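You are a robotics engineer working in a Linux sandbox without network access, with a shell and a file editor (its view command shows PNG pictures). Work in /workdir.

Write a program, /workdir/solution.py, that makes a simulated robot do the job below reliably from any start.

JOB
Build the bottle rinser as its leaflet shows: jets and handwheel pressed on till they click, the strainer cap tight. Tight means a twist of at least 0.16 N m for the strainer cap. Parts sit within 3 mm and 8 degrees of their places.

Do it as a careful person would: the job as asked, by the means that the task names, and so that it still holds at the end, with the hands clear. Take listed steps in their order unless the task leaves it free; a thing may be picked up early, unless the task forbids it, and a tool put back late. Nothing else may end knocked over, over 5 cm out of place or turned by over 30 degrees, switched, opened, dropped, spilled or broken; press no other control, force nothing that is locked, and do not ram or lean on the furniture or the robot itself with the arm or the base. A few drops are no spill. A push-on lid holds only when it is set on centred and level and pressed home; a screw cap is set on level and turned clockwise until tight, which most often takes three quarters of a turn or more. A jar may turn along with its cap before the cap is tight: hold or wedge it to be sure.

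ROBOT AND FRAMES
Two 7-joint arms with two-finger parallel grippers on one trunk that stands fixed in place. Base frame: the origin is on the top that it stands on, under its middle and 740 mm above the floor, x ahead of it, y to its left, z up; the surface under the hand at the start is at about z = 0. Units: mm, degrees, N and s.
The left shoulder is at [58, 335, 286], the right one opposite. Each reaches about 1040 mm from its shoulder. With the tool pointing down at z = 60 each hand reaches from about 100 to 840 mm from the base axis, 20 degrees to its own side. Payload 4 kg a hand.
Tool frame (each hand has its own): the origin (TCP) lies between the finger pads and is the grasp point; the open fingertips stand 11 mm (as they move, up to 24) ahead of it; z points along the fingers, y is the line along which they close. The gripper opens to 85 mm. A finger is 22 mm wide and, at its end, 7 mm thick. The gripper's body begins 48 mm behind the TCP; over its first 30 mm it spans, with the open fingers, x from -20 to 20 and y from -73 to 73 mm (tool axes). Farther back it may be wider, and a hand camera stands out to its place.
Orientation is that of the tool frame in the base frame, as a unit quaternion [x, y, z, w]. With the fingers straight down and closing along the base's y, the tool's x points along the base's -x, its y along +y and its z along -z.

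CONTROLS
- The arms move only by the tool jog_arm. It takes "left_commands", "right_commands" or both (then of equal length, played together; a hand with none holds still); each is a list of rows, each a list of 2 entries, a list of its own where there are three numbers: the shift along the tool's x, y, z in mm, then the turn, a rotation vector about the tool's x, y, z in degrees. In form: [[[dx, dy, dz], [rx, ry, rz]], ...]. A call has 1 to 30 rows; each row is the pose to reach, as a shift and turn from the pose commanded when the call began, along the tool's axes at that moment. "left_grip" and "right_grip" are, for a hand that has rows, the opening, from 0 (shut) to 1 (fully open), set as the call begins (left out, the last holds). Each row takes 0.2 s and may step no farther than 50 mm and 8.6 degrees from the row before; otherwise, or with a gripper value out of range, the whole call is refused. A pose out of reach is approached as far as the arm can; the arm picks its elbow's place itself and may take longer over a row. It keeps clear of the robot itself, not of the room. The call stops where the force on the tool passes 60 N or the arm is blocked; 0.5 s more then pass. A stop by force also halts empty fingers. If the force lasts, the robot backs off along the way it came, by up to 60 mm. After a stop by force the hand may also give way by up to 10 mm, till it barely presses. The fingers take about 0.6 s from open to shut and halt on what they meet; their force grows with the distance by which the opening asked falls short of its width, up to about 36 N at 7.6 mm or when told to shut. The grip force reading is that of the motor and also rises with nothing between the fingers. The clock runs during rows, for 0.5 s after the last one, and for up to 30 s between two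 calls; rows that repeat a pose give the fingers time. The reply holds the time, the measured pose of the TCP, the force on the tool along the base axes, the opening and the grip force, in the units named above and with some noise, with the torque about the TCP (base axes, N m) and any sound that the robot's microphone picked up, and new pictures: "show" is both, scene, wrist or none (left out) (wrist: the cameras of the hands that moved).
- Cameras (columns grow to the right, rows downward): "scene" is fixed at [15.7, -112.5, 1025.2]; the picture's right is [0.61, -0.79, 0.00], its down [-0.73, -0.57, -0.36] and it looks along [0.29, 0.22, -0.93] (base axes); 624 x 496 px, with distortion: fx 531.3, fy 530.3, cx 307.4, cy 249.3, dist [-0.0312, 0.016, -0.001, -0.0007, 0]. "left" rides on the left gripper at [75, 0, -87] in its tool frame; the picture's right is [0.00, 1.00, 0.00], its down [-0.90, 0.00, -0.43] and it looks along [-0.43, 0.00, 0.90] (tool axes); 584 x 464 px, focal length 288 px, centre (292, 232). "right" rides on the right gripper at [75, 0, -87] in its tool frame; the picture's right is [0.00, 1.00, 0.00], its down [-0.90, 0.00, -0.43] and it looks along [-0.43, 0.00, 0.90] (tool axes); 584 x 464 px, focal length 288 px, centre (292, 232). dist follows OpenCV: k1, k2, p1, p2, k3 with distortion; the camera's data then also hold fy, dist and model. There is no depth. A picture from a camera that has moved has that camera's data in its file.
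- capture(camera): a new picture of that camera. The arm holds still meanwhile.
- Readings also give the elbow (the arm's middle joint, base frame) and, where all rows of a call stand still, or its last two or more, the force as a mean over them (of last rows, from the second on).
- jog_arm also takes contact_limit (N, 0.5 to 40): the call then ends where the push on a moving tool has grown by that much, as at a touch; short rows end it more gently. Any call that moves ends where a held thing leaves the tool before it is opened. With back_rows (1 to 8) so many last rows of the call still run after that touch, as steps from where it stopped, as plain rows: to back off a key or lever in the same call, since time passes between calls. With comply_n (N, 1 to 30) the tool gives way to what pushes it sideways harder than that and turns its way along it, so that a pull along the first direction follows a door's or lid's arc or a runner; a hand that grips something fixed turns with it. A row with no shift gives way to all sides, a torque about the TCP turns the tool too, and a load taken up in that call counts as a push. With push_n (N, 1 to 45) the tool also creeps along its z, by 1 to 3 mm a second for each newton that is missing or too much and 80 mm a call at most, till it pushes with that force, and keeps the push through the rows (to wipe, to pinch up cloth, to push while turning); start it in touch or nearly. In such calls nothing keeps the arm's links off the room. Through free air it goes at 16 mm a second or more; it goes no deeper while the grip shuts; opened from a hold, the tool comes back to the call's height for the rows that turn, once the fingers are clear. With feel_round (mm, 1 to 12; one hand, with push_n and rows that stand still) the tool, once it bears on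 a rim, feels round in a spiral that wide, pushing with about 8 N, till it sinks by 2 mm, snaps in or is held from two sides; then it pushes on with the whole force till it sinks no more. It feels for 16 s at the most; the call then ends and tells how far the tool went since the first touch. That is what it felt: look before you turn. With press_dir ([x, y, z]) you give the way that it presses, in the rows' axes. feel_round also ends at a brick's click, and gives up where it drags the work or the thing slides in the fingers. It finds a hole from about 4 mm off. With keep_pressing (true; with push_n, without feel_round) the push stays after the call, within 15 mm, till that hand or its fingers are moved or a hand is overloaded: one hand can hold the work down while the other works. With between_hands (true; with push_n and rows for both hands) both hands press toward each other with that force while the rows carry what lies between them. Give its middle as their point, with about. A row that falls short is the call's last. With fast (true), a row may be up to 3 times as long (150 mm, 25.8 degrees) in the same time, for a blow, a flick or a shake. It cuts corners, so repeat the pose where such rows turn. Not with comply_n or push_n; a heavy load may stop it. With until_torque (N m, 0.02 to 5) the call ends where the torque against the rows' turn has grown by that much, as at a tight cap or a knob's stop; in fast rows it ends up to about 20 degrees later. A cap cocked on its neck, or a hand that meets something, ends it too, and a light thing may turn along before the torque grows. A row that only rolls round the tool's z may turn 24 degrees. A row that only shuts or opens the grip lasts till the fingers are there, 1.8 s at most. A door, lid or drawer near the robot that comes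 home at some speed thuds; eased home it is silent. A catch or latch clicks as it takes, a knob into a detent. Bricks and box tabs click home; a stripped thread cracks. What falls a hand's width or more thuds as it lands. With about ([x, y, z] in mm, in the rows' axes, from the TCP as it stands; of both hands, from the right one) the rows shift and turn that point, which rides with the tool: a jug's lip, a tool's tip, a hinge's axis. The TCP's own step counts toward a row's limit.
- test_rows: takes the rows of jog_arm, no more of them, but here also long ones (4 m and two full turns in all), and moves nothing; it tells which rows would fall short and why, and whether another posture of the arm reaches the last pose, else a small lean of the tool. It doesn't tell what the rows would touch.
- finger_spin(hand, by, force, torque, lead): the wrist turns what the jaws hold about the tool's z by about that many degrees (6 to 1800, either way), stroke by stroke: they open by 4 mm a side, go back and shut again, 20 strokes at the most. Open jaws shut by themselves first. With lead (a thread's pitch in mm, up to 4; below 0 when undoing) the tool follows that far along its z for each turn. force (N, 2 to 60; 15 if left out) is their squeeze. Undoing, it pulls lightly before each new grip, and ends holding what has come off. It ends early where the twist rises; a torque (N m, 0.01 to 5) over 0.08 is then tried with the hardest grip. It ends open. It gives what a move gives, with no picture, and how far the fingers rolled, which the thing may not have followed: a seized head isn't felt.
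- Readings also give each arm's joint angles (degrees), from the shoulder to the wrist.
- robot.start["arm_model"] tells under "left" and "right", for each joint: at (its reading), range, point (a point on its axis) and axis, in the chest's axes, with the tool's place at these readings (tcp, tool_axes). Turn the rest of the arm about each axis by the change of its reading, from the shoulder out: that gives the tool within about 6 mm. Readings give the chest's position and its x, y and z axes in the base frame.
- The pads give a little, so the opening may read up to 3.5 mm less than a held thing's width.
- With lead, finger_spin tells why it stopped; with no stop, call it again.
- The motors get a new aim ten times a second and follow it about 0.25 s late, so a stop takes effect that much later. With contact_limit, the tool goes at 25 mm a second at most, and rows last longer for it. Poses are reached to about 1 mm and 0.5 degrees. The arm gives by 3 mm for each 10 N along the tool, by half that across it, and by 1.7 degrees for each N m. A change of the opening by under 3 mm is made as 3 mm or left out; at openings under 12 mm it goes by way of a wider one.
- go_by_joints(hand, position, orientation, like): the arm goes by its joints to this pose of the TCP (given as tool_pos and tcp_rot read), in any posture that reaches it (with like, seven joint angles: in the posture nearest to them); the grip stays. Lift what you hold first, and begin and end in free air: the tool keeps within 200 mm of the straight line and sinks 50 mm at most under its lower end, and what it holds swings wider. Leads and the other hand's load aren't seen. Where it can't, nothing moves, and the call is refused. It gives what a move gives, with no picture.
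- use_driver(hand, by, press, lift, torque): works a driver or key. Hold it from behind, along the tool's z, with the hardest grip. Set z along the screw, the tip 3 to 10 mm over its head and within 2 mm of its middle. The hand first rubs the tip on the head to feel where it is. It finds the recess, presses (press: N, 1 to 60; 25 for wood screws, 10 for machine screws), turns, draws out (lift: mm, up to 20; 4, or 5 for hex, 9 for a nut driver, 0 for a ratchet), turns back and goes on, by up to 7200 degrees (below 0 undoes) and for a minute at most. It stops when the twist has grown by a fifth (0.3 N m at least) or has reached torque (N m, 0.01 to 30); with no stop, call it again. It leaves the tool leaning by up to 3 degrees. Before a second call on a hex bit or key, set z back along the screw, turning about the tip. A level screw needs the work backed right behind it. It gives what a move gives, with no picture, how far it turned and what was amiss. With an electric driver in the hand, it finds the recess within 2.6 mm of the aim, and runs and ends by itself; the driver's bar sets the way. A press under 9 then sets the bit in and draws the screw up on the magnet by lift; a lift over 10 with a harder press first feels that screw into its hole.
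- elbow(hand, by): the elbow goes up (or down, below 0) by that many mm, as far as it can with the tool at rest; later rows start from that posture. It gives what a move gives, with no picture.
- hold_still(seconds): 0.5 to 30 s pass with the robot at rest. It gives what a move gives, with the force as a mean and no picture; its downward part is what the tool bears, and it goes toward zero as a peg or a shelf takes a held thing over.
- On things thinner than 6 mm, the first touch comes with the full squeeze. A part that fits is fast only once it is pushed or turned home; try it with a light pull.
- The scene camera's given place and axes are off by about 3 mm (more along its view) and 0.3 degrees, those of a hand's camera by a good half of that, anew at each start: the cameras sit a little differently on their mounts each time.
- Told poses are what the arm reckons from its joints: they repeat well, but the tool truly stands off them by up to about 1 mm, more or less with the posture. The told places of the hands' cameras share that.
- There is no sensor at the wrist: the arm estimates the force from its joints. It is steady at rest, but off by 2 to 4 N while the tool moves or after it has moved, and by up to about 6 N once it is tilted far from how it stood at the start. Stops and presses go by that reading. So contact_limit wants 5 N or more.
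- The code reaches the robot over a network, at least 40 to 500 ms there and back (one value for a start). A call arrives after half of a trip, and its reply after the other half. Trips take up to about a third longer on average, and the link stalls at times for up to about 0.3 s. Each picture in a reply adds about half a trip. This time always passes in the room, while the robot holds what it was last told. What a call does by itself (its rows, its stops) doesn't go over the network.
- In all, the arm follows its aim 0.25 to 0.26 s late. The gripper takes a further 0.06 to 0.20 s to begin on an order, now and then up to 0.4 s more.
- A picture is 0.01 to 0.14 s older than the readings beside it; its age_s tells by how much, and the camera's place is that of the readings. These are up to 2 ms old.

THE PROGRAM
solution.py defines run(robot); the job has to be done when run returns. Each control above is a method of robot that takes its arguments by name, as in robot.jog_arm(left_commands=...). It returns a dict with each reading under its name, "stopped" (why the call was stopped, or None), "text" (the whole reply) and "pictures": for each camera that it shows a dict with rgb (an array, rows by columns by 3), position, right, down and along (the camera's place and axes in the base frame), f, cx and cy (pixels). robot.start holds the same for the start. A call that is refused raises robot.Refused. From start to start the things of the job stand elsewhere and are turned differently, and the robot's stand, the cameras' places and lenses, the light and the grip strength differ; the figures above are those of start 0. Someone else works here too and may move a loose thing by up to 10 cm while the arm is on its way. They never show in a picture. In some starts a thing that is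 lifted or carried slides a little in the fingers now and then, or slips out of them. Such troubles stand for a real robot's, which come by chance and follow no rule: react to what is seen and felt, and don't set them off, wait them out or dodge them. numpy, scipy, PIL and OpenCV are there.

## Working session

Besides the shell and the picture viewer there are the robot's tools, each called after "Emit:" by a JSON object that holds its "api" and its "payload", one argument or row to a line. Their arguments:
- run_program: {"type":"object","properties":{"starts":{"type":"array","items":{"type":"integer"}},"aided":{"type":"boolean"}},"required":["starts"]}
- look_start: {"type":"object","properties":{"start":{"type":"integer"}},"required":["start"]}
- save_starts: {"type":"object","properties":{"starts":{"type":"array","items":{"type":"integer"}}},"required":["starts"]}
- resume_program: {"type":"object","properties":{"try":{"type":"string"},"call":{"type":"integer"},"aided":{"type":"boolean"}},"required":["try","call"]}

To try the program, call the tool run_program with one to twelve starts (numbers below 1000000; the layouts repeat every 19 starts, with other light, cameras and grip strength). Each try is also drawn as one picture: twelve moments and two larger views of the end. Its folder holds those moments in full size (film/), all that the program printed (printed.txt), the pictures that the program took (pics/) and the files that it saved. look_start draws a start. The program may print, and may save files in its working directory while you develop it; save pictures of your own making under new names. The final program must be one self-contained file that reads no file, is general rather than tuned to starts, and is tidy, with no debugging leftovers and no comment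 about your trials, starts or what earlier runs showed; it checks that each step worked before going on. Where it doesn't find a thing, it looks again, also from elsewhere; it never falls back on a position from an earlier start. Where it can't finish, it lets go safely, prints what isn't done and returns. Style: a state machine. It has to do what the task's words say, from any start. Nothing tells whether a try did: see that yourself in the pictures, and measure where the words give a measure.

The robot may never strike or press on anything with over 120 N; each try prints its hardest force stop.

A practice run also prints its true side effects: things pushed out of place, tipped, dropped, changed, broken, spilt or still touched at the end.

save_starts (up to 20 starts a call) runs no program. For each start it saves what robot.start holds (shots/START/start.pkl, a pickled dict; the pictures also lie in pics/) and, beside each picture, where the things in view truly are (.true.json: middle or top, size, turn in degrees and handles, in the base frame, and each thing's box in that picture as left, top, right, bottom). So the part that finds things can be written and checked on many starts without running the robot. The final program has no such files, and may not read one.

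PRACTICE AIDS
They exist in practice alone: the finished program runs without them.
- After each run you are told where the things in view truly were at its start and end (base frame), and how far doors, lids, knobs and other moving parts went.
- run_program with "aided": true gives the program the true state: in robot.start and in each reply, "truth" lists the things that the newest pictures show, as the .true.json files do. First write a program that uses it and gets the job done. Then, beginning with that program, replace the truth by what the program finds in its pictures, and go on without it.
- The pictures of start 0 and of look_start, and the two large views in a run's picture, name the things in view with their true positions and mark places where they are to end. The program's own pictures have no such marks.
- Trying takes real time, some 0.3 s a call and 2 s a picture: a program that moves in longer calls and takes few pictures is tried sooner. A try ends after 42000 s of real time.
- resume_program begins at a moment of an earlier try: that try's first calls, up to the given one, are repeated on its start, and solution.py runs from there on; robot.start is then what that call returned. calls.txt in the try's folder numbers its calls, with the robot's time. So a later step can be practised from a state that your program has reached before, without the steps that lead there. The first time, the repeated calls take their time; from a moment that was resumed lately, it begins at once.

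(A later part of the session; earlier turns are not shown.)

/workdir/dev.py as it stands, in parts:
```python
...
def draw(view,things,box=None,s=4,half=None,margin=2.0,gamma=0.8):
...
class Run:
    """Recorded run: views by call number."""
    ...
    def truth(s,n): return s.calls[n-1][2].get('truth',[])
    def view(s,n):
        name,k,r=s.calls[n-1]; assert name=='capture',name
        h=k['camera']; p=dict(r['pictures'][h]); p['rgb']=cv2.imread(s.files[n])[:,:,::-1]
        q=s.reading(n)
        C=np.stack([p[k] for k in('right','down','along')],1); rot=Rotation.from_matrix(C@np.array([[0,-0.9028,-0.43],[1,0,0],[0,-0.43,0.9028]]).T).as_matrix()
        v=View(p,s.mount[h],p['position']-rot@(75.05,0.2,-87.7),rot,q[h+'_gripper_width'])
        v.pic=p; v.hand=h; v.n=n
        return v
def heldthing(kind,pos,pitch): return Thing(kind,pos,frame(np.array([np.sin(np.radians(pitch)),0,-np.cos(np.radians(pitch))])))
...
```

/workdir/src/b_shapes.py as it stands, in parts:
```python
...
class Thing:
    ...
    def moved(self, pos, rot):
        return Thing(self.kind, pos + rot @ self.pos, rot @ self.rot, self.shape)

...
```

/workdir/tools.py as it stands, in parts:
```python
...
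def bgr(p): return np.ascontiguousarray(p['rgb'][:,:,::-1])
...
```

View /workdir/tmp/g1.png

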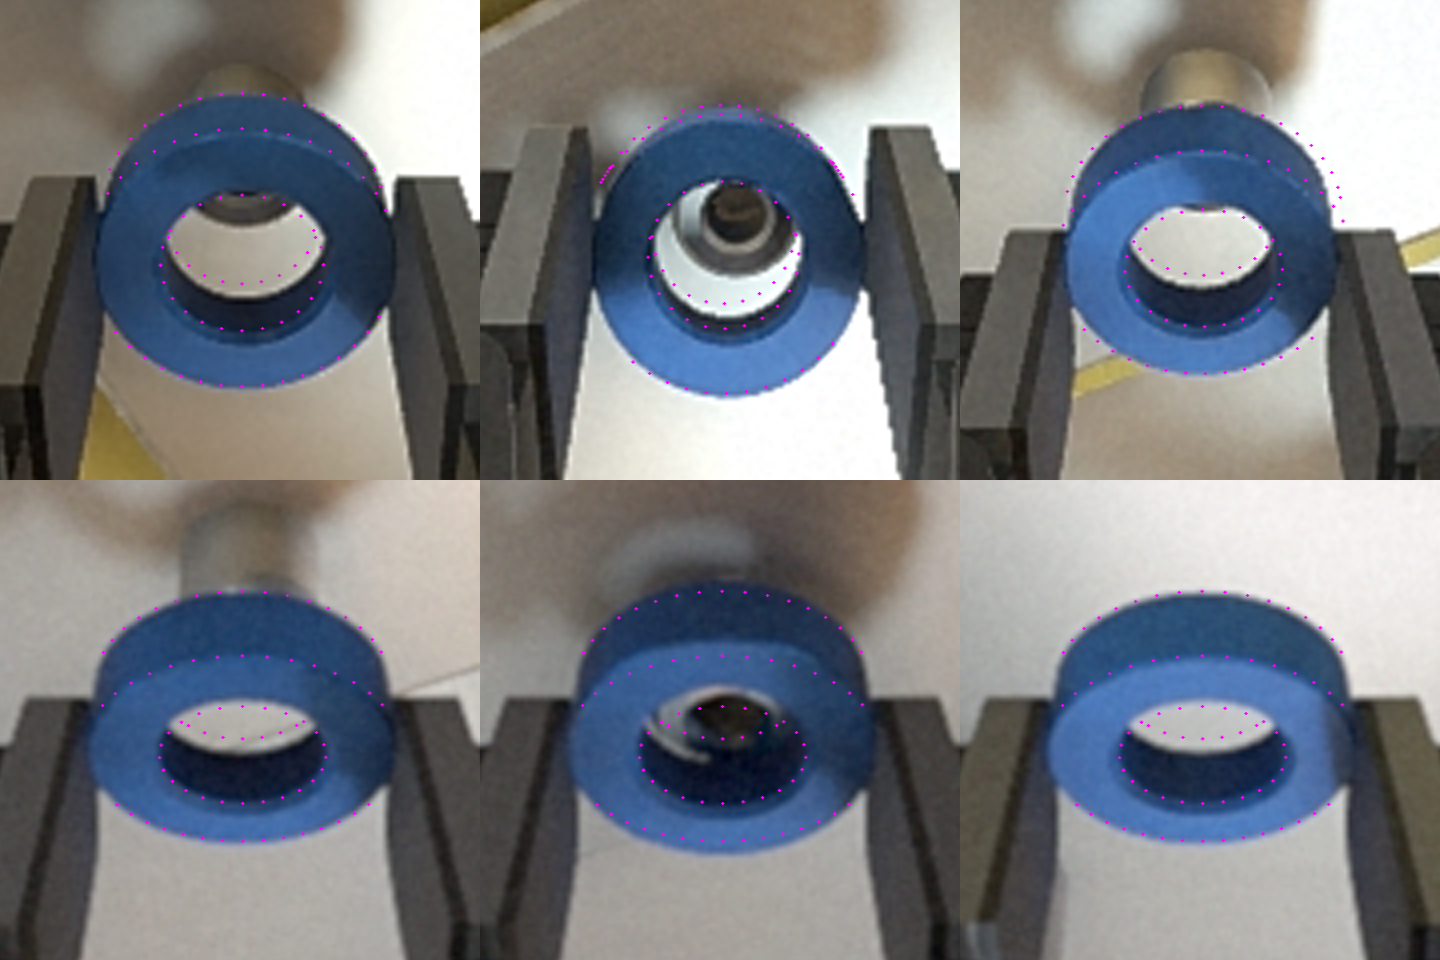

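```bash
cd /workdir
B=1 W=150 ./lg 012_start7 0 420 | grep -v "held.*score 0.[6-9].*0.0s\|calibrated\|INSERT\|EXAMINE"
```

```text
0 SURVEY left None None
51 update {} 32.5s ('jet', [277, -253, 22], 0.66) ('jet', [331, -268, 22], 0.62) ('jet', [452, -36, 13], 0.51) ('jet', [459, 94, 12], 0.51) ('seal', [
57 PICK right strainer [ 45. -88.]
57 part [ 148.4 -127.2 9.2] 0.57 err [ 0.4 -0.2 1.2] tilt 88/90 setbacks 0 | grasp ('7.1', False, 27.6, 'lean 33', '[-9. 0. 31.5]') 13.0s
67 SET_DOWN right strainer [ 45. -88.]
70 held [-9.6 -0.5 32.6] pitch 57.2 d [-0.6 -0.1 -0.9] 1.5 score 0.85 err [ 0.7 -0.7 -1.5] tilt 1/178 0.1s
79 PICK right strainer [ 45. -88.]
79 part [ 247.9 -373.4 17.2] 0.71 err [ 0.9 -0.4 0.2] tilt 0/180 setbacks 1 | grasp ('1.7', True, 35.6, 'lean 20', '[-9.6 -0. 44.2]') 3.3s
91 held [-5.5 -0.6 56.9] pitch 4.0 d [ 3.5 -0.2 12.3] 16.2 score 0.34 err [ 2.5 -0.2 -10.3] tilt 16/180 0.3s
93 held [-13.5 -0.4 51.8] pitch 17.3 d [-7.9 0.2 -5.1] 13.3 score 0.37 err [-3.6 3.2 -6.9] tilt 13/164 0.3s
95 held [-12.7 -0.7 64.6] pitch 8.1 d [ 0.8 -0.3 12.8] 9.3 score 0.35 err [ 0. 1.3 -19.9] tilt 9/177 0.3s
97 held [-35.8 -0.5 66.6] pitch 32.3 d [-23.1 0.2 2. ] 24.2 score 0.46 err [-16.8 10.6 -25.6] tilt 24/167 0.3s
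100 held [-37.2 -0.5 65.7] pitch 34.6 d [-1.3 0. -0.9] 2.4 score 0.33 err [ -7. 4.2 -32.7] tilt 2/168 0.2s
106 seated [ 0.5 0.8 15.7] tilt 14.3 score 0.29 err [ 59.1 -25.1 26.5] tilt 14/90 0.1s
116 PICK right strainer [ 45. -88.]
116 part [262.4 -15.1 49. ] 0.57 err [ 0.4 -0.1 3. ] tilt 84/90 setbacks 0 | grasp ('4.3', False, 35.6, 'lean 36', '[-20.8 -0. 34.8]') 23.1s
120 !! TROUBLE the strainer isn't where it was
125 PICK right strainer [ 45. -88.]
125 part [263.3 -14.5 48.5] 0.65 err [1.3 0.5 2.5] tilt 86/90 setbacks 1 | grasp ('5.7', True, 35.6, 'lean 5', '[-30.6 0. 22.8]') 12.2s
134 held [-32.1 -0.4 26.8] pitch 80.2 d [-1.1 -0.4 3.6] 0.0 score 0.54 err [ 0.2 0.8 -1.4] tilt 86/90 0.1s
141 jog r {cl6} [333.9, -57.2, 95.3] F [7.0, 0.8, -1.0] w 16.3 ['row 7: touch
142 jog r {'push_n': 9, 'feel_round': 3} [332.1, -54.6, 74.3] F [5.7, 0.4, -0.6] w 16.3 ['went: [-1.7, 2.3, -20.8]', 'row 8: sank
143 held [-29.4 -0.5 26.2] pitch 79.7 d [ 2.7 0. -0.8] 0.0 score 0.91 err [-0.6 0.4 -0.4] tilt 2/178 0.1s
157 seated [ 0.6 0.5 -0.1] tilt 1.9 score 0.83 err [1. 0.6 2.6] tilt 2/180 0.1s
161 PICK right cap [ 45. -88.]
161 part [ 302.9 -189.9 26.1] 0.86 err [0.9 0.1 0.1] tilt 0/0 setbacks 0 | grasp ('1.1', True, 52.6, 'lean 9', '[-2.3 0. 33.7]') 6.4s
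176 jog r {cl6} [326.5, -39.4, 89.9] F [-0.3, -0.7, 0.7] w 34.4 ['row 14: touch
183 seated [0.7 0.3 7.3] tilt 1.4 score 0.84 err [1. 0.2 1.6] tilt 1/0 0.1s
183 SECURE right cap [ 45. -88.]
189 fin r {'by': 900, 'force': 15, 'torque': 0.26, 'lead': 2.5} [321.8, -38.0, 87.1] F [-0.1, -0.6, 0.2] w 51.1 ['fingers rolled: 900.0', 'strokes: 6'
190 fin r {'by': 900, 'force': 15, 'torque': 0.26, 'lead': 2.5} [322.1, -37.8, 86.6] F [-2.0, 0.0, 0.4] w 51.1 ['fingers rolled: 151.0', 'strokes: 3',
196 seated [1.5 0.6 1. ] tilt 3.1 score 0.83 err [1.4 0.6 0.4] tilt 3/0 0.1s
200 PICK right handwheel [-43. -88.]
200 part [ 185.2 -173.7 22.9] 0.74 err [ 1.2 0.3 -0.1] tilt 0/0 setbacks 0 | grasp ('1.3', True, 53.6, 'lean 20', '[-5.5 0. 31.7]') 1.5s
212 held [-5.3 -0.4 32.7] pitch 20.0 d [0.1 0. 0. ] 0.0 score 0.59 err [ 0.7 0.7 -0.2] tilt 0/0 0.0s
214 held [-5.3 -0.3 32.7] pitch 20.0 d [0.1 0. 0. ] 0.1 score 0.54 err [ 1.1 0.5 -0.1] tilt 0/0 0.0s
216 jog r {cl6} [229.8, -34.6, 88.3] F [-1.1, -1.6, -0.7] w 35.5 ['row 6: touch
217 jog r {'push_n': 18, 'feel_round': 3} [229.7, -35.0, 80.3] F [-2.1, -2.2, -0.5] w 35.5 ['went: [-0.4, -0.2, -1.3]', 'heard: snap', 'row 8: sank
223 seated [ 0. 0.7 -0.1] tilt 2.0 score 0.77 err [ 0.5 0.8 -1. ] tilt 2/0 0.1s
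227 PICK right seal [43.1 71. ]
227 part [ 290.6 -131.2 16.5] 0.98 err [ 0.6 0.8 -0.5] tilt 0/0 setbacks 0 | grasp ('1.5', True, 52.0, 'lean 0', '[ 0. 0. 25.5]') 1.6s
239 held [-0.3 -0. 25.7] pitch 0.1 d [0.6 0.1 0. ] 0.0 score 0.57 err [-0. 0.5 0. ] tilt 0/0 0.0s
250 seated [ 0.3 0.5 10.3] tilt 3.1 score 0.96 err [0.7 0.3 0.3] tilt 3/0 0.1s
250 SECURE right seal [43.1 71. ]
255 jog r {cl6} [320.1, 120.2, 82.5] F [-0.6, -0.7, 1.1] w 23.3 ['row 7: touch
257 jog r [320.7, 119.9, 83.4] F [-0.9, -1.3, -0.1] w 23.3 ['row 3: LEFT
261 seated [0.6 0.1 5.3] tilt 2.3 score 0.96 err [0.9 0.3 0.1] tilt 2/3 0.1s
261 SECURE right seal [43.1 71. ]
266 jog r {cl6} [320.0, 120.5, 77.8] F [-1.5, -0.1, -0.6] w 23.3 ['row 6: touch
268 jog r [320.9, 120.9, 75.1] F [-2.4, -0.9, 0.5] w 23.3 ['row 4: LEFT
273 seated [ 0.8 0.3 -0.6] tilt 0.9 score 0.93 err [1. 0.4 0.3] tilt 1/0 0.1s
278 PICK left seal [ 43.1 -15.2]
278 part [234. 236.6 16.6] 0.98 err [-1. -0.4 -0.4] tilt 0/0 setbacks 0 | grasp ('2.9', True, 52.0, 'lean 20', '[-9. 0. 26.]') 2.4s
302 seated [ 0.3 -0.4 12.2] tilt 2.4 score 0.96 err [-1.4 -0.2 1.6] tilt 2/1 0.2s
302 SECURE left seal [ 43.1 -15.2]
307 jog l {cl6} [320.4, 34.8, 80.1] F [-1.0, 2.3, 0.6] w 23.7 ['row 8: touch
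314 seated [ 0.5 -0.9 0.4] tilt 2.3 score 0.94 err [-0.3 -0.7 0.8] tilt 2/0 0.1s
318 PICK left seal [-43.1 -15.2]
318 part [161.8 334.4 15.6] 0.75 err [-0.2 -0.6 1.6] tilt 38/38 setbacks 0 | grasp ('7.5', True, 52.0, 'lean 39', '[-11.7 0. 22.5]') 1.6s
342 seated [-0.8 -0.6 11.4] tilt 8.4 score 0.94 err [-0.2 -0. 0.7] tilt 8/1 0.1s
346 PICK left seal [-43.1 -15.2]
346 part [111.1 184.5 4.8] 0.92 err [-0.9 -0.5 -0.2] tilt 0/0 setbacks 0 | grasp ('3.0', False, 52.0, 'lean 29', '[-9.7 0. 25.7]') 8.1s
355 SET_DOWN left seal [-43.1 -15.2]
360 jog l {cl6} [327.6, 314.7, 37.8] F [-2.8, 0.3, 0.9] w 32.6 ['row 7: touch
366 PICK left seal [-43.1 -15.2]
366 part [232.8 33. 55.6] 0.96 err [-0.2 0. 1.6] tilt 0/1 setbacks 1 | grasp ('1.5', True, 52.0, 'lean 10', '[-0.8 0. 24.3]') 1.9s
388 seated [ 1.7 -0.1 11.4] tilt 0.8 score 0.96 err [-1. -0.3 1.1] tilt 1/3 0.1s
392 PICK left seal [-43.1 -15.2]
392 part [322. 311.7 16.6] 0.98 err [-1. -1.3 -0.4] tilt 0/0 setbacks 1 | grasp ('1.7', False, 52.0, 'lean 10', '[-8.3 -0. 25.4]') 15.6s
401 SET_DOWN left seal [-43.1 -15.2]
406 jog l {cl6} [319.1, 312.1, 36.8] F [-1.8, 1.5, 0.0] w 33.3 ['row 6: touch
413 PICK right seal [-43.1 71. ]
413 part [236.6 34.9 54.3] 0.94 err [0.6 0.9 0.3] tilt 4/3 setbacks 2 | grasp ('1.9', True, 52.0, 'lean 3', '[-0. -0. 24.4]') 1.3s
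420 jog r {cl20} [237.6, 34.8, 82.1] F [-1.1, -1.7, -0.6] w 32.9 ['row 3: LEFT
```

```bash
cd /workdir; W=150 ./lg 012_start7 79 102; cat > tmp/s1.py <<'EOF'
from dev import *
ims=[]
R=Run('012_start7')
for n,pos,pitch in ((88,(-9,-0.4,44.6),20),(89,(-9,-0.4,44.6),20),(91,(-5.5,-0.6,56.9),4),(93,(-13.5,-0.4,51.8),17.3),(95,(-12.7,-0.7,64.6),8.1),(97,(-35.8,-0.5,66.6),32.3),(100,(-37.2,-0.5,65.7),34.6)):
    if R.calls[n-1][0]!='capture': continue
    v=R.view(n); t=heldthing('strainer',pos,pitch).moved(v.tool_pos,v.tool_rot)
    ims.append(draw(v,[t],s=3,box=(212,130,372,330),margin=1.0))
cv2.imwrite('tmp/g1.png',np.vstack([np.hstack(ims[:3]),np.hstack(ims[3:6])]))
EOF
python3 - < tmp/s1.py
```

```text
79 update {} 0.1s
79 PICK right strainer [ 45. -88.]
79 part [ 247.9 -373.4 17.2] 0.71 err [ 0.9 -0.4 0.2] tilt 0/180 setbacks 1 | grasp ('1.7', True, 35.6, 'lean 20', '[-9.6 -0. 44.2]') 3.3s
80 jog r {grip0.42} [300.7, -400.6, 102.9] F [-0.5, -0.4, 0.5] w 35.5 
83 jog r {cl9} [252.8, -376.2, 52.7] F [1.3, -0.2, 0.2] w 35.5 
84 jog r {cl7} [253.5, -376.3, 45.1] F [0.2, -0.8, 0.0] w 35.5 
85 jog r {grip0.16} [253.5, -376.3, 45.2] F [0.1, -0.8, 0.2] w 16.3 
86 jog r {cl20} [253.4, -376.4, 57.8] F [1.0, 0.3, -0.1] w 16.3 
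87 jog r [253.8, -376.2, 101.6] F [0.7, -0.2, 0.1] w 16.3 
88 held [-9.1 -0.4 44.5] pitch 20.2 d [ 0.3 -0.4 0.1] 0.2 score 0.85 err [ 0.6 -0. 0.5] tilt 0/180 0.0s
88 CARRY right strainer [ 45. -88.]
90 INSERT right strainer [ 45. -88.]
91 held [-5.5 -0.6 56.9] pitch 4.0 d [ 3.5 -0.2 12.3] 16.2 score 0.34 err [ 2.5 -0.2 -10.3] tilt 16/180 0.3s
91 base True [276.9 51.3 37.7] yaw 0.17 score 0.84
91 CARRY right strainer [ 45. -88.]
92 INSERT right strainer [ 45. -88.]
93 held [-13.5 -0.4 51.8] pitch 17.3 d [-7.9 0.2 -5.1] 13.3 score 0.37 err [-3.6 3.2 -6.9] tilt 13/164 0.3s
93 base True [276.9 50.1 37.9] yaw 0.10 score 0.70
93 CARRY right strainer [ 45. -88.]
94 INSERT right strainer [ 45. -88.]
95 held [-12.7 -0.7 64.6] pitch 8.1 d [ 0.8 -0.3 12.8] 9.3 score 0.35 err [ 0. 1.3 -19.9] tilt 9/177 0.3s
95 base True [277. 51.4 37.6] yaw 0.04 score 0.81
96 jog r {cl9} [324.6, -39.0, 137.6] F [-1.3, -1.5, -0.4] w 16.3 
97 held [-35.8 -0.5 66.6] pitch 32.3 d [-23.1 0.2 2. ] 24.2 score 0.46 err [-16.8 10.6 -25.6] tilt 24/167 0.3s
98 jog r {cl7} [316.4, -33.8, 139.0] F [-1.7, -2.1, -1.1] w 16.3 
99 jog r {cl6} [317.4, -34.8, 119.8] F [-1.5, -2.1, -0.7] w 16.3 
100 held [-37.2 -0.5 65.7] pitch 34.6 d [-1.3 0. -0.9] 2.4 score 0.33 err [ -7. 4.2 -32.7] tilt 2/168 0.2s
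101 jog r {grip0.31} [317.4, -34.7, 119.8] F [-1.5, -2.1, -0.7] w 26.6 
102 jog r [316.7, -34.9, 139.2] F [-1.9, -1.8, -1.6] w 26.6 
102 EXAMINE right strainer [ 45. -88.]
```

View /workdir/tmp/g1.png

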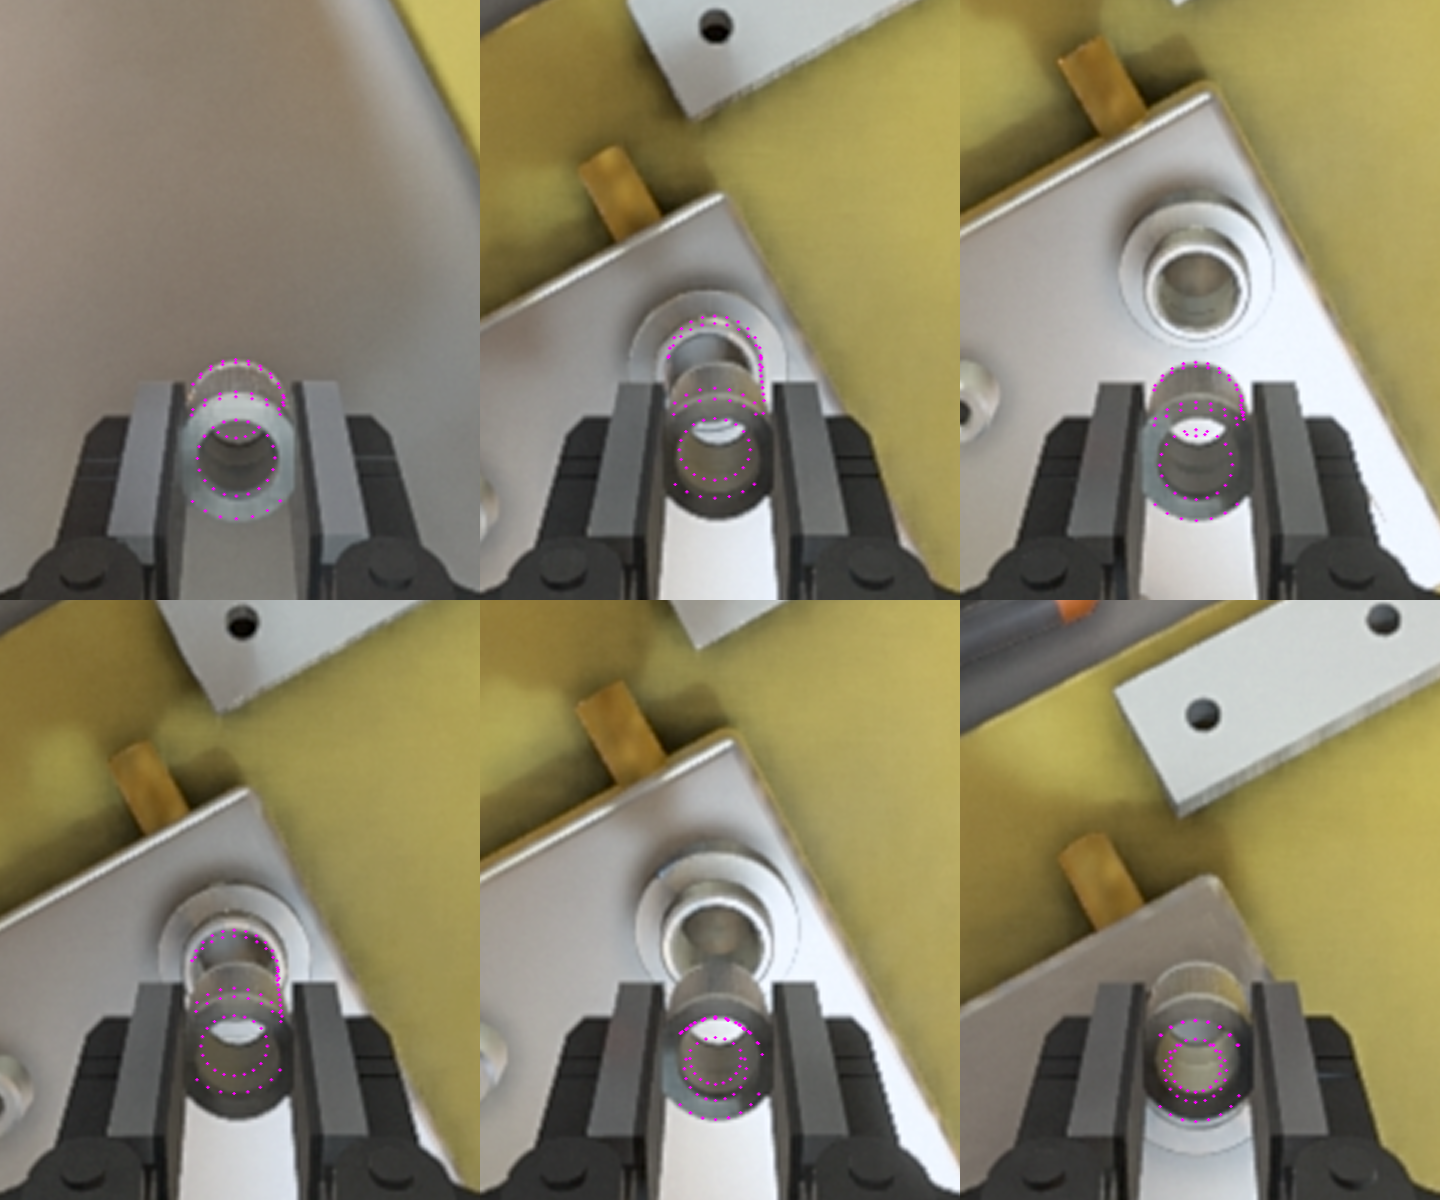

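```bash
cd /workdir; n=$(grep -m1 "PICK.*cone" runs/012_start16/log.txt | awk '{print $1}'); B=1 W=140 ./lg 012_start16 $n 1300 | grep -v "held.*score 0.[6-9].*0.[01]s\|calibrated\|INSERT\|EXAMINE\|touch$" | head -150
```

```text
840 PICK left cone [ 43.1 -15.2]
840 part [284.8 422.7 26.6] 0.90 err [-0.2 0.7 0.6] tilt 0/0 setbacks 0 | grasp ('1.0', True, 70.0, 'lean 19', '[-6.8 -0. 33.1]') 2.8s
852 held [-6. 0.1 32.9] pitch 18.4 d [ 0.7 -0.1 0.2] 1.2 score 0.25 err [-0.5 0.8 0.6] tilt 1/0 0.4s
854 held [-5.9 0. 32.9] pitch 18.1 d [ 0.2 -0. 0. ] 0.3 score 0.35 err [-0.5 1.1 1.2] tilt 0/1 0.3s
857 held [-6.1 -0.1 32.8] pitch 18.4 d [-0.2 -0.2 -0.1] 0.3 score 0.39 err [-0.8 0.9 0.6] tilt 0/1 0.3s
863 seated [ 0.3 -0.1 0.8] tilt 1.8 score 0.36 err [0.2 0.8 1.1] tilt 2/0 0.1s
867 PICK left cone [43.1 71. ]
867 part [469.9 306.8 26.5] 0.75 err [-0.1 0.8 0.5] tilt 0/0 setbacks 0 | grasp ('0.5', True, 70.0, 'lean 0', '[ 0. 0. 32.8]') 0.2s
876 held [-1.2 0.3 33.2] pitch 0.8 d [-1.1 0.3 -0. ] 0.9 score 0.39 err [-0.5 0.7 0.7] tilt 1/0 0.4s
878 held [-1.2 -0. 33.2] pitch -0.3 d [ 0.1 -0.4 -0. ] 1.0 score 0.49 err [-1.3 1.6 0.6] tilt 1/1 0.4s
880 held [-1.1 -0.1 33.1] pitch -0.3 d [ 0.1 -0. -0. ] 0.0 score 0.51 err [-0.8 0.9 0. ] tilt 0/1 0.4s
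883 held [-2.1 0.1 33.1] pitch 2.9 d [-1. 0.1 -0.1] 3.2 score 0.51 err [-0.6 1.4 -0. ] tilt 3/4 0.3s
889 seated [ 1. -0.2 -0.4] tilt 2.7 score 0.75 err [0.7 0.6 1.3] tilt 3/0 0.1s
893 PICK left cone [-43.1 -15.2]
893 part [335.9 263.9 26.6] 0.89 err [-0.1 0.9 0.6] tilt 0/0 setbacks 0 | grasp ('0.6', True, 70.0, 'lean 9', '[ 3.5 0. 30.5]') 0.6s
902 held [ 3.2 0.1 31.1] pitch -10.3 d [-0.2 0.1 0. ] 0.1 score 0.49 err [-0.7 1.7 0.7] tilt 0/0 0.4s
905 held [ 3.7 0.1 30.9] pitch -11.3 d [ 0.5 -0.1 -0.1] 1.0 score 0.37 err [-0.7 0.9 1.1] tilt 1/0 0.3s
907 held [ 5.2 -0.1 29.3] pitch -11.3 d [ 1.5 -0.2 -1.6] 0.1 score 0.39 err [0.8 0.7 1.9] tilt 0/1 0.4s
910 jog l {'push_n': 9, 'feel_round': 3} [285.3, 82.9, 75.9] F [-1.3, 3.6, 12.0] w 50.0 ['went: [0.2, -0.6, -2.7]']
911 held [ 5.1 -0.1 26.3] pitch -11.3 d [-0.1 -0. -3. ] 0.1 score 0.39 err [1.4 0.1 2.3] tilt 0/0 0.3s
913 held [ 4.5 -0. 26.4] pitch -12.6 d [-0.6 0.1 0.1] 1.3 score 0.36 err [0.2 0.8 1.7] tilt 2/0 0.4s
915 held [ 5.6 -0. 26.1] pitch -13.9 d [ 1.2 -0. -0.3] 1.3 score 0.36 err [ 1.5 -0.1 1.5] tilt 2/1 0.4s
918 jog l {'push_n': 9, 'feel_round': 3} [285.9, 82.5, 71.5] F [-0.8, 3.1, 11.7] w 50.0 ['went: [0.0, -0.6, -3.5]']
919 held [ 5.6 -0. 21.6] pitch -16.0 d [-0.1 0. -4.5] 2.1 score 0.46 err [ 1.7 -0.3 2.5] tilt 2/0 0.3s
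921 held [ 5.3 0. 21.7] pitch -15.9 d [-0.3 0. 0.1] 0.1 score 0.35 err [1.7 0.2 2.9] tilt 2/0 0.4s
923 held [ 5.5 -0.1 21.7] pitch -15.6 d [ 0.2 -0.1 -0.1] 0.4 score 0.38 err [2.2 0.4 2.3] tilt 0/2 0.3s
926 jog l {'push_n': 9, 'feel_round': 3} [286.9, 82.5, 67.9] F [-1.5, 1.7, 9.6] w 50.0 ['went: [1.0, -0.7, -3.7]']
927 held [ 0.2 -0.2 22.3] pitch -16.2 d [-5.3 -0.1 0.6] 0.6 score 0.47 err [-2.5 2.6 -0.4] tilt 1/0 0.3s
928 SET_DOWN left cone [-43.1 -15.2]
931 held [ 2.3 -0.1 20.5] pitch -17.4 d [ 2.1 0.1 -1.8] 1.1 score 0.52 err [-0.4 0.8 1.5] tilt 1/1 0.3s
944 update {'cone': 1} 0.1s
944 SEARCH right cone [-43.1 71. ]
952 update {'cone': 1} 1.1s ('jet', [321, -91, 25], 0.68) ('jet', [329, -206, 24], 0.69) ('jet', [383, -308, 11], 0.72) ('jet', [502, -31, 1
957 update {'cone': 1} 0.9s
957 PICK left cone [-43.1 -15.2]
957 part [295.3 288.7 26.4] 0.93 err [0.3 0.7 0.4] tilt 0/0 setbacks 1 | grasp ('1.1', True, 70.0, 'lean 19', '[-6.8 0. 33.1]') 1.1s
969 held [-6.1 -0.1 33. ] pitch 19.3 d [0.2 0.1 0. ] 0.1 score 0.32 err [-0.6 0.6 1. ] tilt 0/1 0.3s
971 held [-6.3 -0. 32.9] pitch 19.7 d [-0.2 0. -0.1] 0.4 score 0.34 err [-0.3 -0. 0.9] tilt 0/1 0.3s
974 held [-6.1 -0.3 32.9] pitch 19.4 d [ 0.1 -0.3 0. ] 0.3 score 0.36 err [0.1 1. 0.4] tilt 0/1 0.3s
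980 seated [ 0.3 -1.1 0.2] tilt 2.8 score 0.58 err [0.4 0.7 1. ] tilt 3/0 0.1s
980 SURVEY left cone [-43.1 -15.2]
1007 update {} 10.9s ('jet', [320, -91, 23], 0.66) ('jet', [328, -206, 23], 0.67) ('jet', [383, -308, 10], 0.54) ('jet', [502, -31, 12], 0.4
1012 update {'cone': 1} 1.2s
1012 SEARCH left cone [-43.1 71. ]
1020 update {'cone': 1} 3.8s ('jet', [320, -91, 23], 0.66) ('jet', [328, -206, 23], 0.67) ('jet', [383, -308, 10], 0.54) ('jet', [502, -31, 
1020 SURVEY left cone [-43.1 71. ]
1047 update {} 15.9s ('jet', [320, -91, 23], 0.62) ('jet', [328, -206, 23], 0.66) ('jet', [384, -308, 9], 0.52) ('jet', [503, -31, 12], 0.43
1051 update {'cone': 1} 3.8s
1051 SEARCH right cone [-43.1 71. ]
1059 update {} 8.1s ('jet', [320, -91, 23], 0.62) ('jet', [328, -206, 23], 0.66) ('jet', [384, -308, 9], 0.52) ('jet', [503, -31, 12], 0.43)
1067 update {'cone': 1} 2.4s
1067 SEARCH right cone [-43.1 71. ]
1075 update {} 8.1s ('jet', [320, -91, 23], 0.62) ('jet', [328, -206, 23], 0.66) ('jet', [384, -308, 9], 0.52) ('jet', [503, -31, 12], 0.43)
1079 update {'cone': 1} 4.2s
1079 SEARCH right cone [-43.1 71. ]
1087 update {} 8.4s ('jet', [320, -91, 23], 0.62) ('jet', [328, -206, 23], 0.66) ('jet', [384, -308, 9], 0.52) ('jet', [503, -31, 12], 0.43)
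1091 update {'cone': 1} 4.4s
1091 SEARCH right cone [-43.1 71. ]
1099 update {'cone': 1} 8.7s ('jet', [320, -91, 23], 0.62) ('jet', [328, -206, 23], 0.66) ('jet', [384, -308, 9], 0.52) ('jet', [503, -31, 1
1099 SURVEY right cone [-43.1 71. ]
1127 update {} 12.9s ('jet', [320, -91, 24], 0.65) ('jet', [328, -206, 23], 0.65) ('jet', [383, -308, 10], 0.62) ('jet', [505, -32, 6], 0.36
1132 PICK left cone [-43.1 71. ]
1132 part [450.3 471.6 24.3] 0.72 err [0.3 0.6 2.3] tilt 61/60 setbacks 0 | grasp ('3.4', True, 70.0, 'lean 10', '[15.3 -0. 30.2]') 1.4s
1150 held [16.1 -0.2 29.9] pitch -51.1 d [-0.3 0.1 -1.2] 1.4 score 0.42 err [1. 1. 1.3] tilt 1/3 0.3s
1157 seated [ 1.1 0.7 -0.8] tilt 2.2 score 0.75 err [0.8 1.3 0.8] tilt 2/0 0.1s
1162 PICK right jet [43.1 71. ]
1162 part [320.6 -90.7 23.4] 0.65 err [0.6 0.3 1.4] tilt 95/95 setbacks 0 | grasp ('4.8', True, 31.6, 'lean 35', '[-38.1 0. 43. ]') 4.2s
1175 held [-35.9 -0. 43.5] pitch 58.6 d [ 0.2 -0. 0.3] 0.7 score 0.56 err [ 0.4 -1.5 1.6] tilt 1/0 0.0s
1180 jog r {'push_n': 18, 'feel_round': 3} [381.2, 155.6, 99.0] F [-1.7, -2.7, 10.8] w 12.8 ['went: [0.9, 1.1, -4.9]']
1182 held [-32.2 -0.1 43. ] pitch 58.5 d [ 3.5 0. -0.8] 0.4 score 0.58 err [-0.1 0.5 4. ] tilt 2/4 0.1s
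1184 base False [327. 99. 36.9] yaw -0.08 score 0.72
1184 SET_DOWN right jet [43.1 71. ]
1185 go_ r [384.9, 156.6, 283.3] F [-0.5, -3.8, 0.9] w 0.0 ['heard: thud, thud', 'stopped: LEFT
1185 !! TROUBLE stopped: LEFT
1187 held [-13.9 -0.5 50.2] pitch 32.7 d [18.8 -0.1 8. ] 24.6 score 0.01 err [ 64.3 -64.4 211.6] tilt 26/6 0.3s
1187 !! TROUBLE the jet isn't in the fingers
1188 SURVEY right jet [43.1 71. ]
1216 update {} 0.6s ('jet', [328, -206, 22], 0.66) ('jet', [384, -308, 10], 0.52) ('jet', [305, 236, 86], 0.5) ('jet', [503, -31, 10], 0.42)
1221 PICK left jet [-43.1 -15.2]
1221 part [308.4 236. 86.9] 0.79 err [-1.6 1. 1.9] tilt 4/6 setbacks 0 | grasp ('0.6', True, 31.6, 'lean 6', '[-7.6 0. 67. ]') 2.8s
1233 go_ l [409.6, 165.1, 154.6] F [-0.3, 0.8, 0.2] w 13.6 ['heard: thud, thud']
1234 held [23. -0.5 70.4] pitch -22.3 d [29.3 -0.3 2.3] 31.1 score 0.66 err [-0. 1.1 0.7] tilt 31/31 0.2s
1234 base False [391.3 203.7 37.6] yaw 99.71 score 0.27
1234 SET_DOWN left jet [-43.1 -15.2]
1241 SEARCH left jet [-43.1 -15.2]
1250 update {'jet': 1} 2.4s ('jet', [328, -206, 22], 0.66) ('jet', [384, -308, 10], 0.52) ('jet', [503, -31, 10], 0.42)
1255 Traceback (most recent call last):
```

```bash
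cd /workdir; W=220 ./lg 012_start16 1172 1188; python3 - <<'EOF'
from dev import *
R=Run('012_start16')
for n in (1180,1181,1183): print(n,[l for l in R.calls[n-1][2]['text'].split('\n') if not l.startswith(('left_','chest'))])
ims=[]
for n in (1175,1177,1182,1184):
    if R.calls[n-1][0]=='capture':
        v=R.view(n); ims.append(bgr(v.pic)); print(n,[(t['name'],t['centre'],t['tilt']) for t in R.truth(n) if 'base' in t['name'] or 'jet' in t['name']])
cv2.imwrite('tmp/g1.png',np.vstack([np.hstack(ims[:2]),np.hstack(ims[2:4])]))
EOF
```

```text
1172 held [-36.1 -0. 43.2] pitch 59.2 d [ 1.5 -0. -0.4] 0.9 score 0.69 err [ 0.1 -2.1 1.5] tilt 94/94 0.0s
1172 CARRY right jet [43.1 71. ]
1174 INSERT right jet [43.1 71. ]
1175 held [-35.9 -0. 43.5] pitch 58.6 d [ 0.2 -0. 0.3] 0.7 score 0.56 err [ 0.4 -1.5 1.6] tilt 1/0 0.0s
1175 base True [327. 99. 36.9] yaw -0.08 score 0.72
1176 jog r {cl9} [380.0, 154.9, 115.0] F [-0.3, -3.8, 1.5] w 12.8 
1177 held [-35.7 -0.1 43.7] pitch 58.4 d [ 0.1 -0.1 0.2] 0.2 score 0.65 err [ 0.9 -1.4 1.7] tilt 0/1 0.0s
1178 jog r {cl7} [380.0, 154.4, 107.0] F [-0.1, -3.3, 1.4] w 12.8 
1179 jog r {cl6} [380.4, 154.7, 105.0] F [-0.3, -2.9, 1.7] w 12.8 ['row 6: touch
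1180 jog r {'push_n': 18, 'feel_round': 3} [381.2, 155.6, 99.0] F [-1.7, -2.7, 10.8] w 12.8 ['went: [0.9, 1.1, -4.9]']
1181 jog r {'push_n': 30} [381.5, 156.8, 97.1] F [-2.0, -6.3, 29.9] w 12.8 
1182 held [-32.2 -0.1 43. ] pitch 58.5 d [ 3.5 0. -0.8] 0.4 score 0.58 err [-0.1 0.5 4. ] tilt 2/4 0.1s
1183 jog r [380.1, 153.4, 109.5] F [-1.1, -4.4, -14.9] w 12.8 
1184 held [-32.7 -0.4 42.2] pitch 57.3 d [-0.5 -0.4 -0.7] 1.2 score 0.64 err [ 0.5 -2.2 3.9] tilt 2/2 0.0s
1184 base False [327. 99. 36.9] yaw -0.08 score 0.72
1184 SET_DOWN right jet [43.1 71. ]
1185 go_ r [384.9, 156.6, 283.3] F [-0.5, -3.8, 0.9] w 0.0 ['heard: thud, thud', 'stopped: LEFT
1185 !! TROUBLE stopped: LEFT
1185 RECOVER right jet [43.1 71. ]
1186 jog r [384.6, 155.5, 298.8] F [0.2, -3.4, -0.1] w 0.0 
1187 held [-13.9 -0.5 50.2] pitch 32.7 d [18.8 -0.1 8. ] 24.6 score 0.01 err [ 64.3 -64.4 211.6] tilt 26/6 0.3s
1187 !! TROUBLE the jet isn't in the fingers
1187 RECOVER right jet [43.1 71. ]
1188 jog r [385.1, 155.4, 318.6] F [-1.2, -2.8, 0.4] w 0.0 
1188 SURVEY right jet [43.1 71. ]
1180 ['t: 2334.6', 'right_tool_pos: [381.2, 155.6, 99.0]', 'right_tcp_rot: [0.413, 0.764, 0.224, -0.443]', 'right_ft_force: [-1.7, -2.7, 10.8]', 'right_mean force: [0.44, -3.39, 9.42]', 'right_ft_torque: [0.01, 0.06, -0.24]', 'right_gripper_width: 12.8', 'right_grip_force: 40.8', 'right_joint angles: [28.3, 58.0, -1.6, 85.7, -65.9, 67.9, 138.9]', 'right_elbow: [377.1, -165.1, 508.9]', "right joints allow a turn about the tool's z of: [320.0, -120.0]", 'the right tool went since the first touch: [0.9, 1.1, -4.9]']
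1181 ['t: 2336.8', 'right_tool_pos: [381.5, 156.8, 97.1]', 'right_tcp_rot: [0.412, 0.76, 0.231, -0.447]', 'right_ft_force: [-2.0, -6.3, 29.9]', 'right_mean force: [-2.19, -6.94, 26.4]', 'right_ft_torque: [0.07, 0.63, -0.2]', 'right_gripper_width: 12.8', 'right_grip_force: 41.1', 'right_joint angles: [27.8, 58.6, -2.2, 85.9, -66.6, 67.8, 140.1]', 'right_elbow: [379.9, -167.1, 505.0]', "right joints allow a turn about the tool's z of: [320.0, -120.0]"]
1183 ['t: 2338.9', 'right_tool_pos: [380.1, 153.4, 109.5]', 'right_tcp_rot: [0.422, 0.766, 0.219, -0.433]', 'right_ft_force: [-1.1, -4.4, -14.9]', 'right_ft_torque: [-0.39, 0.15, -0.22]', 'right_gripper_width: 12.8', 'right_grip_force: 40.8', 'right_joint angles: [28.6, 55.8, -1.6, 86.7, -64.8, 67.0, 136.6]', 'right_elbow: [367.9, -167.9, 523.2]', "right joints allow a turn about the tool's z of: [310.0, -40.0]"]
1175 [('spray jet', [502.0, -31.0, 10.0], 95), ('spray jet', [370.0, 172.0, 126.0], 0), ('spray jet', [384.0, -308.0, 10.0], 95), ('spray jet', [329.0, -206.0, 22.0], 95), ('rinser base', [338.0, 100.0, 36.0], 0)]
1177 [('spray jet', [502.0, -31.0, 10.0], 95), ('spray jet', [369.0, 172.0, 100.0], 1), ('spray jet', [384.0, -308.0, 10.0], 95), ('spray jet', [329.0, -206.0, 22.0], 95), ('rinser base', [338.0, 100.0, 36.0], 0)]
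1182 [('spray jet', [502.0, -31.0, 10.0], 95), ('spray jet', [370.0, 173.0, 84.0], 4), ('spray jet', [384.0, -308.0, 10.0], 95), ('spray jet', [329.0, -206.0, 22.0], 95), ('rinser base', [338.0, 100.0, 36.0], 0)]
1184 [('spray jet', [502.0, -31.0, 10.0], 95), ('spray jet', [369.0, 170.0, 96.0], 2), ('spray jet', [384.0, -308.0, 10.0], 95), ('spray jet', [329.0, -206.0, 22.0], 95), ('rinser base', [337.0, 99.0, 43.0], 4)]
```

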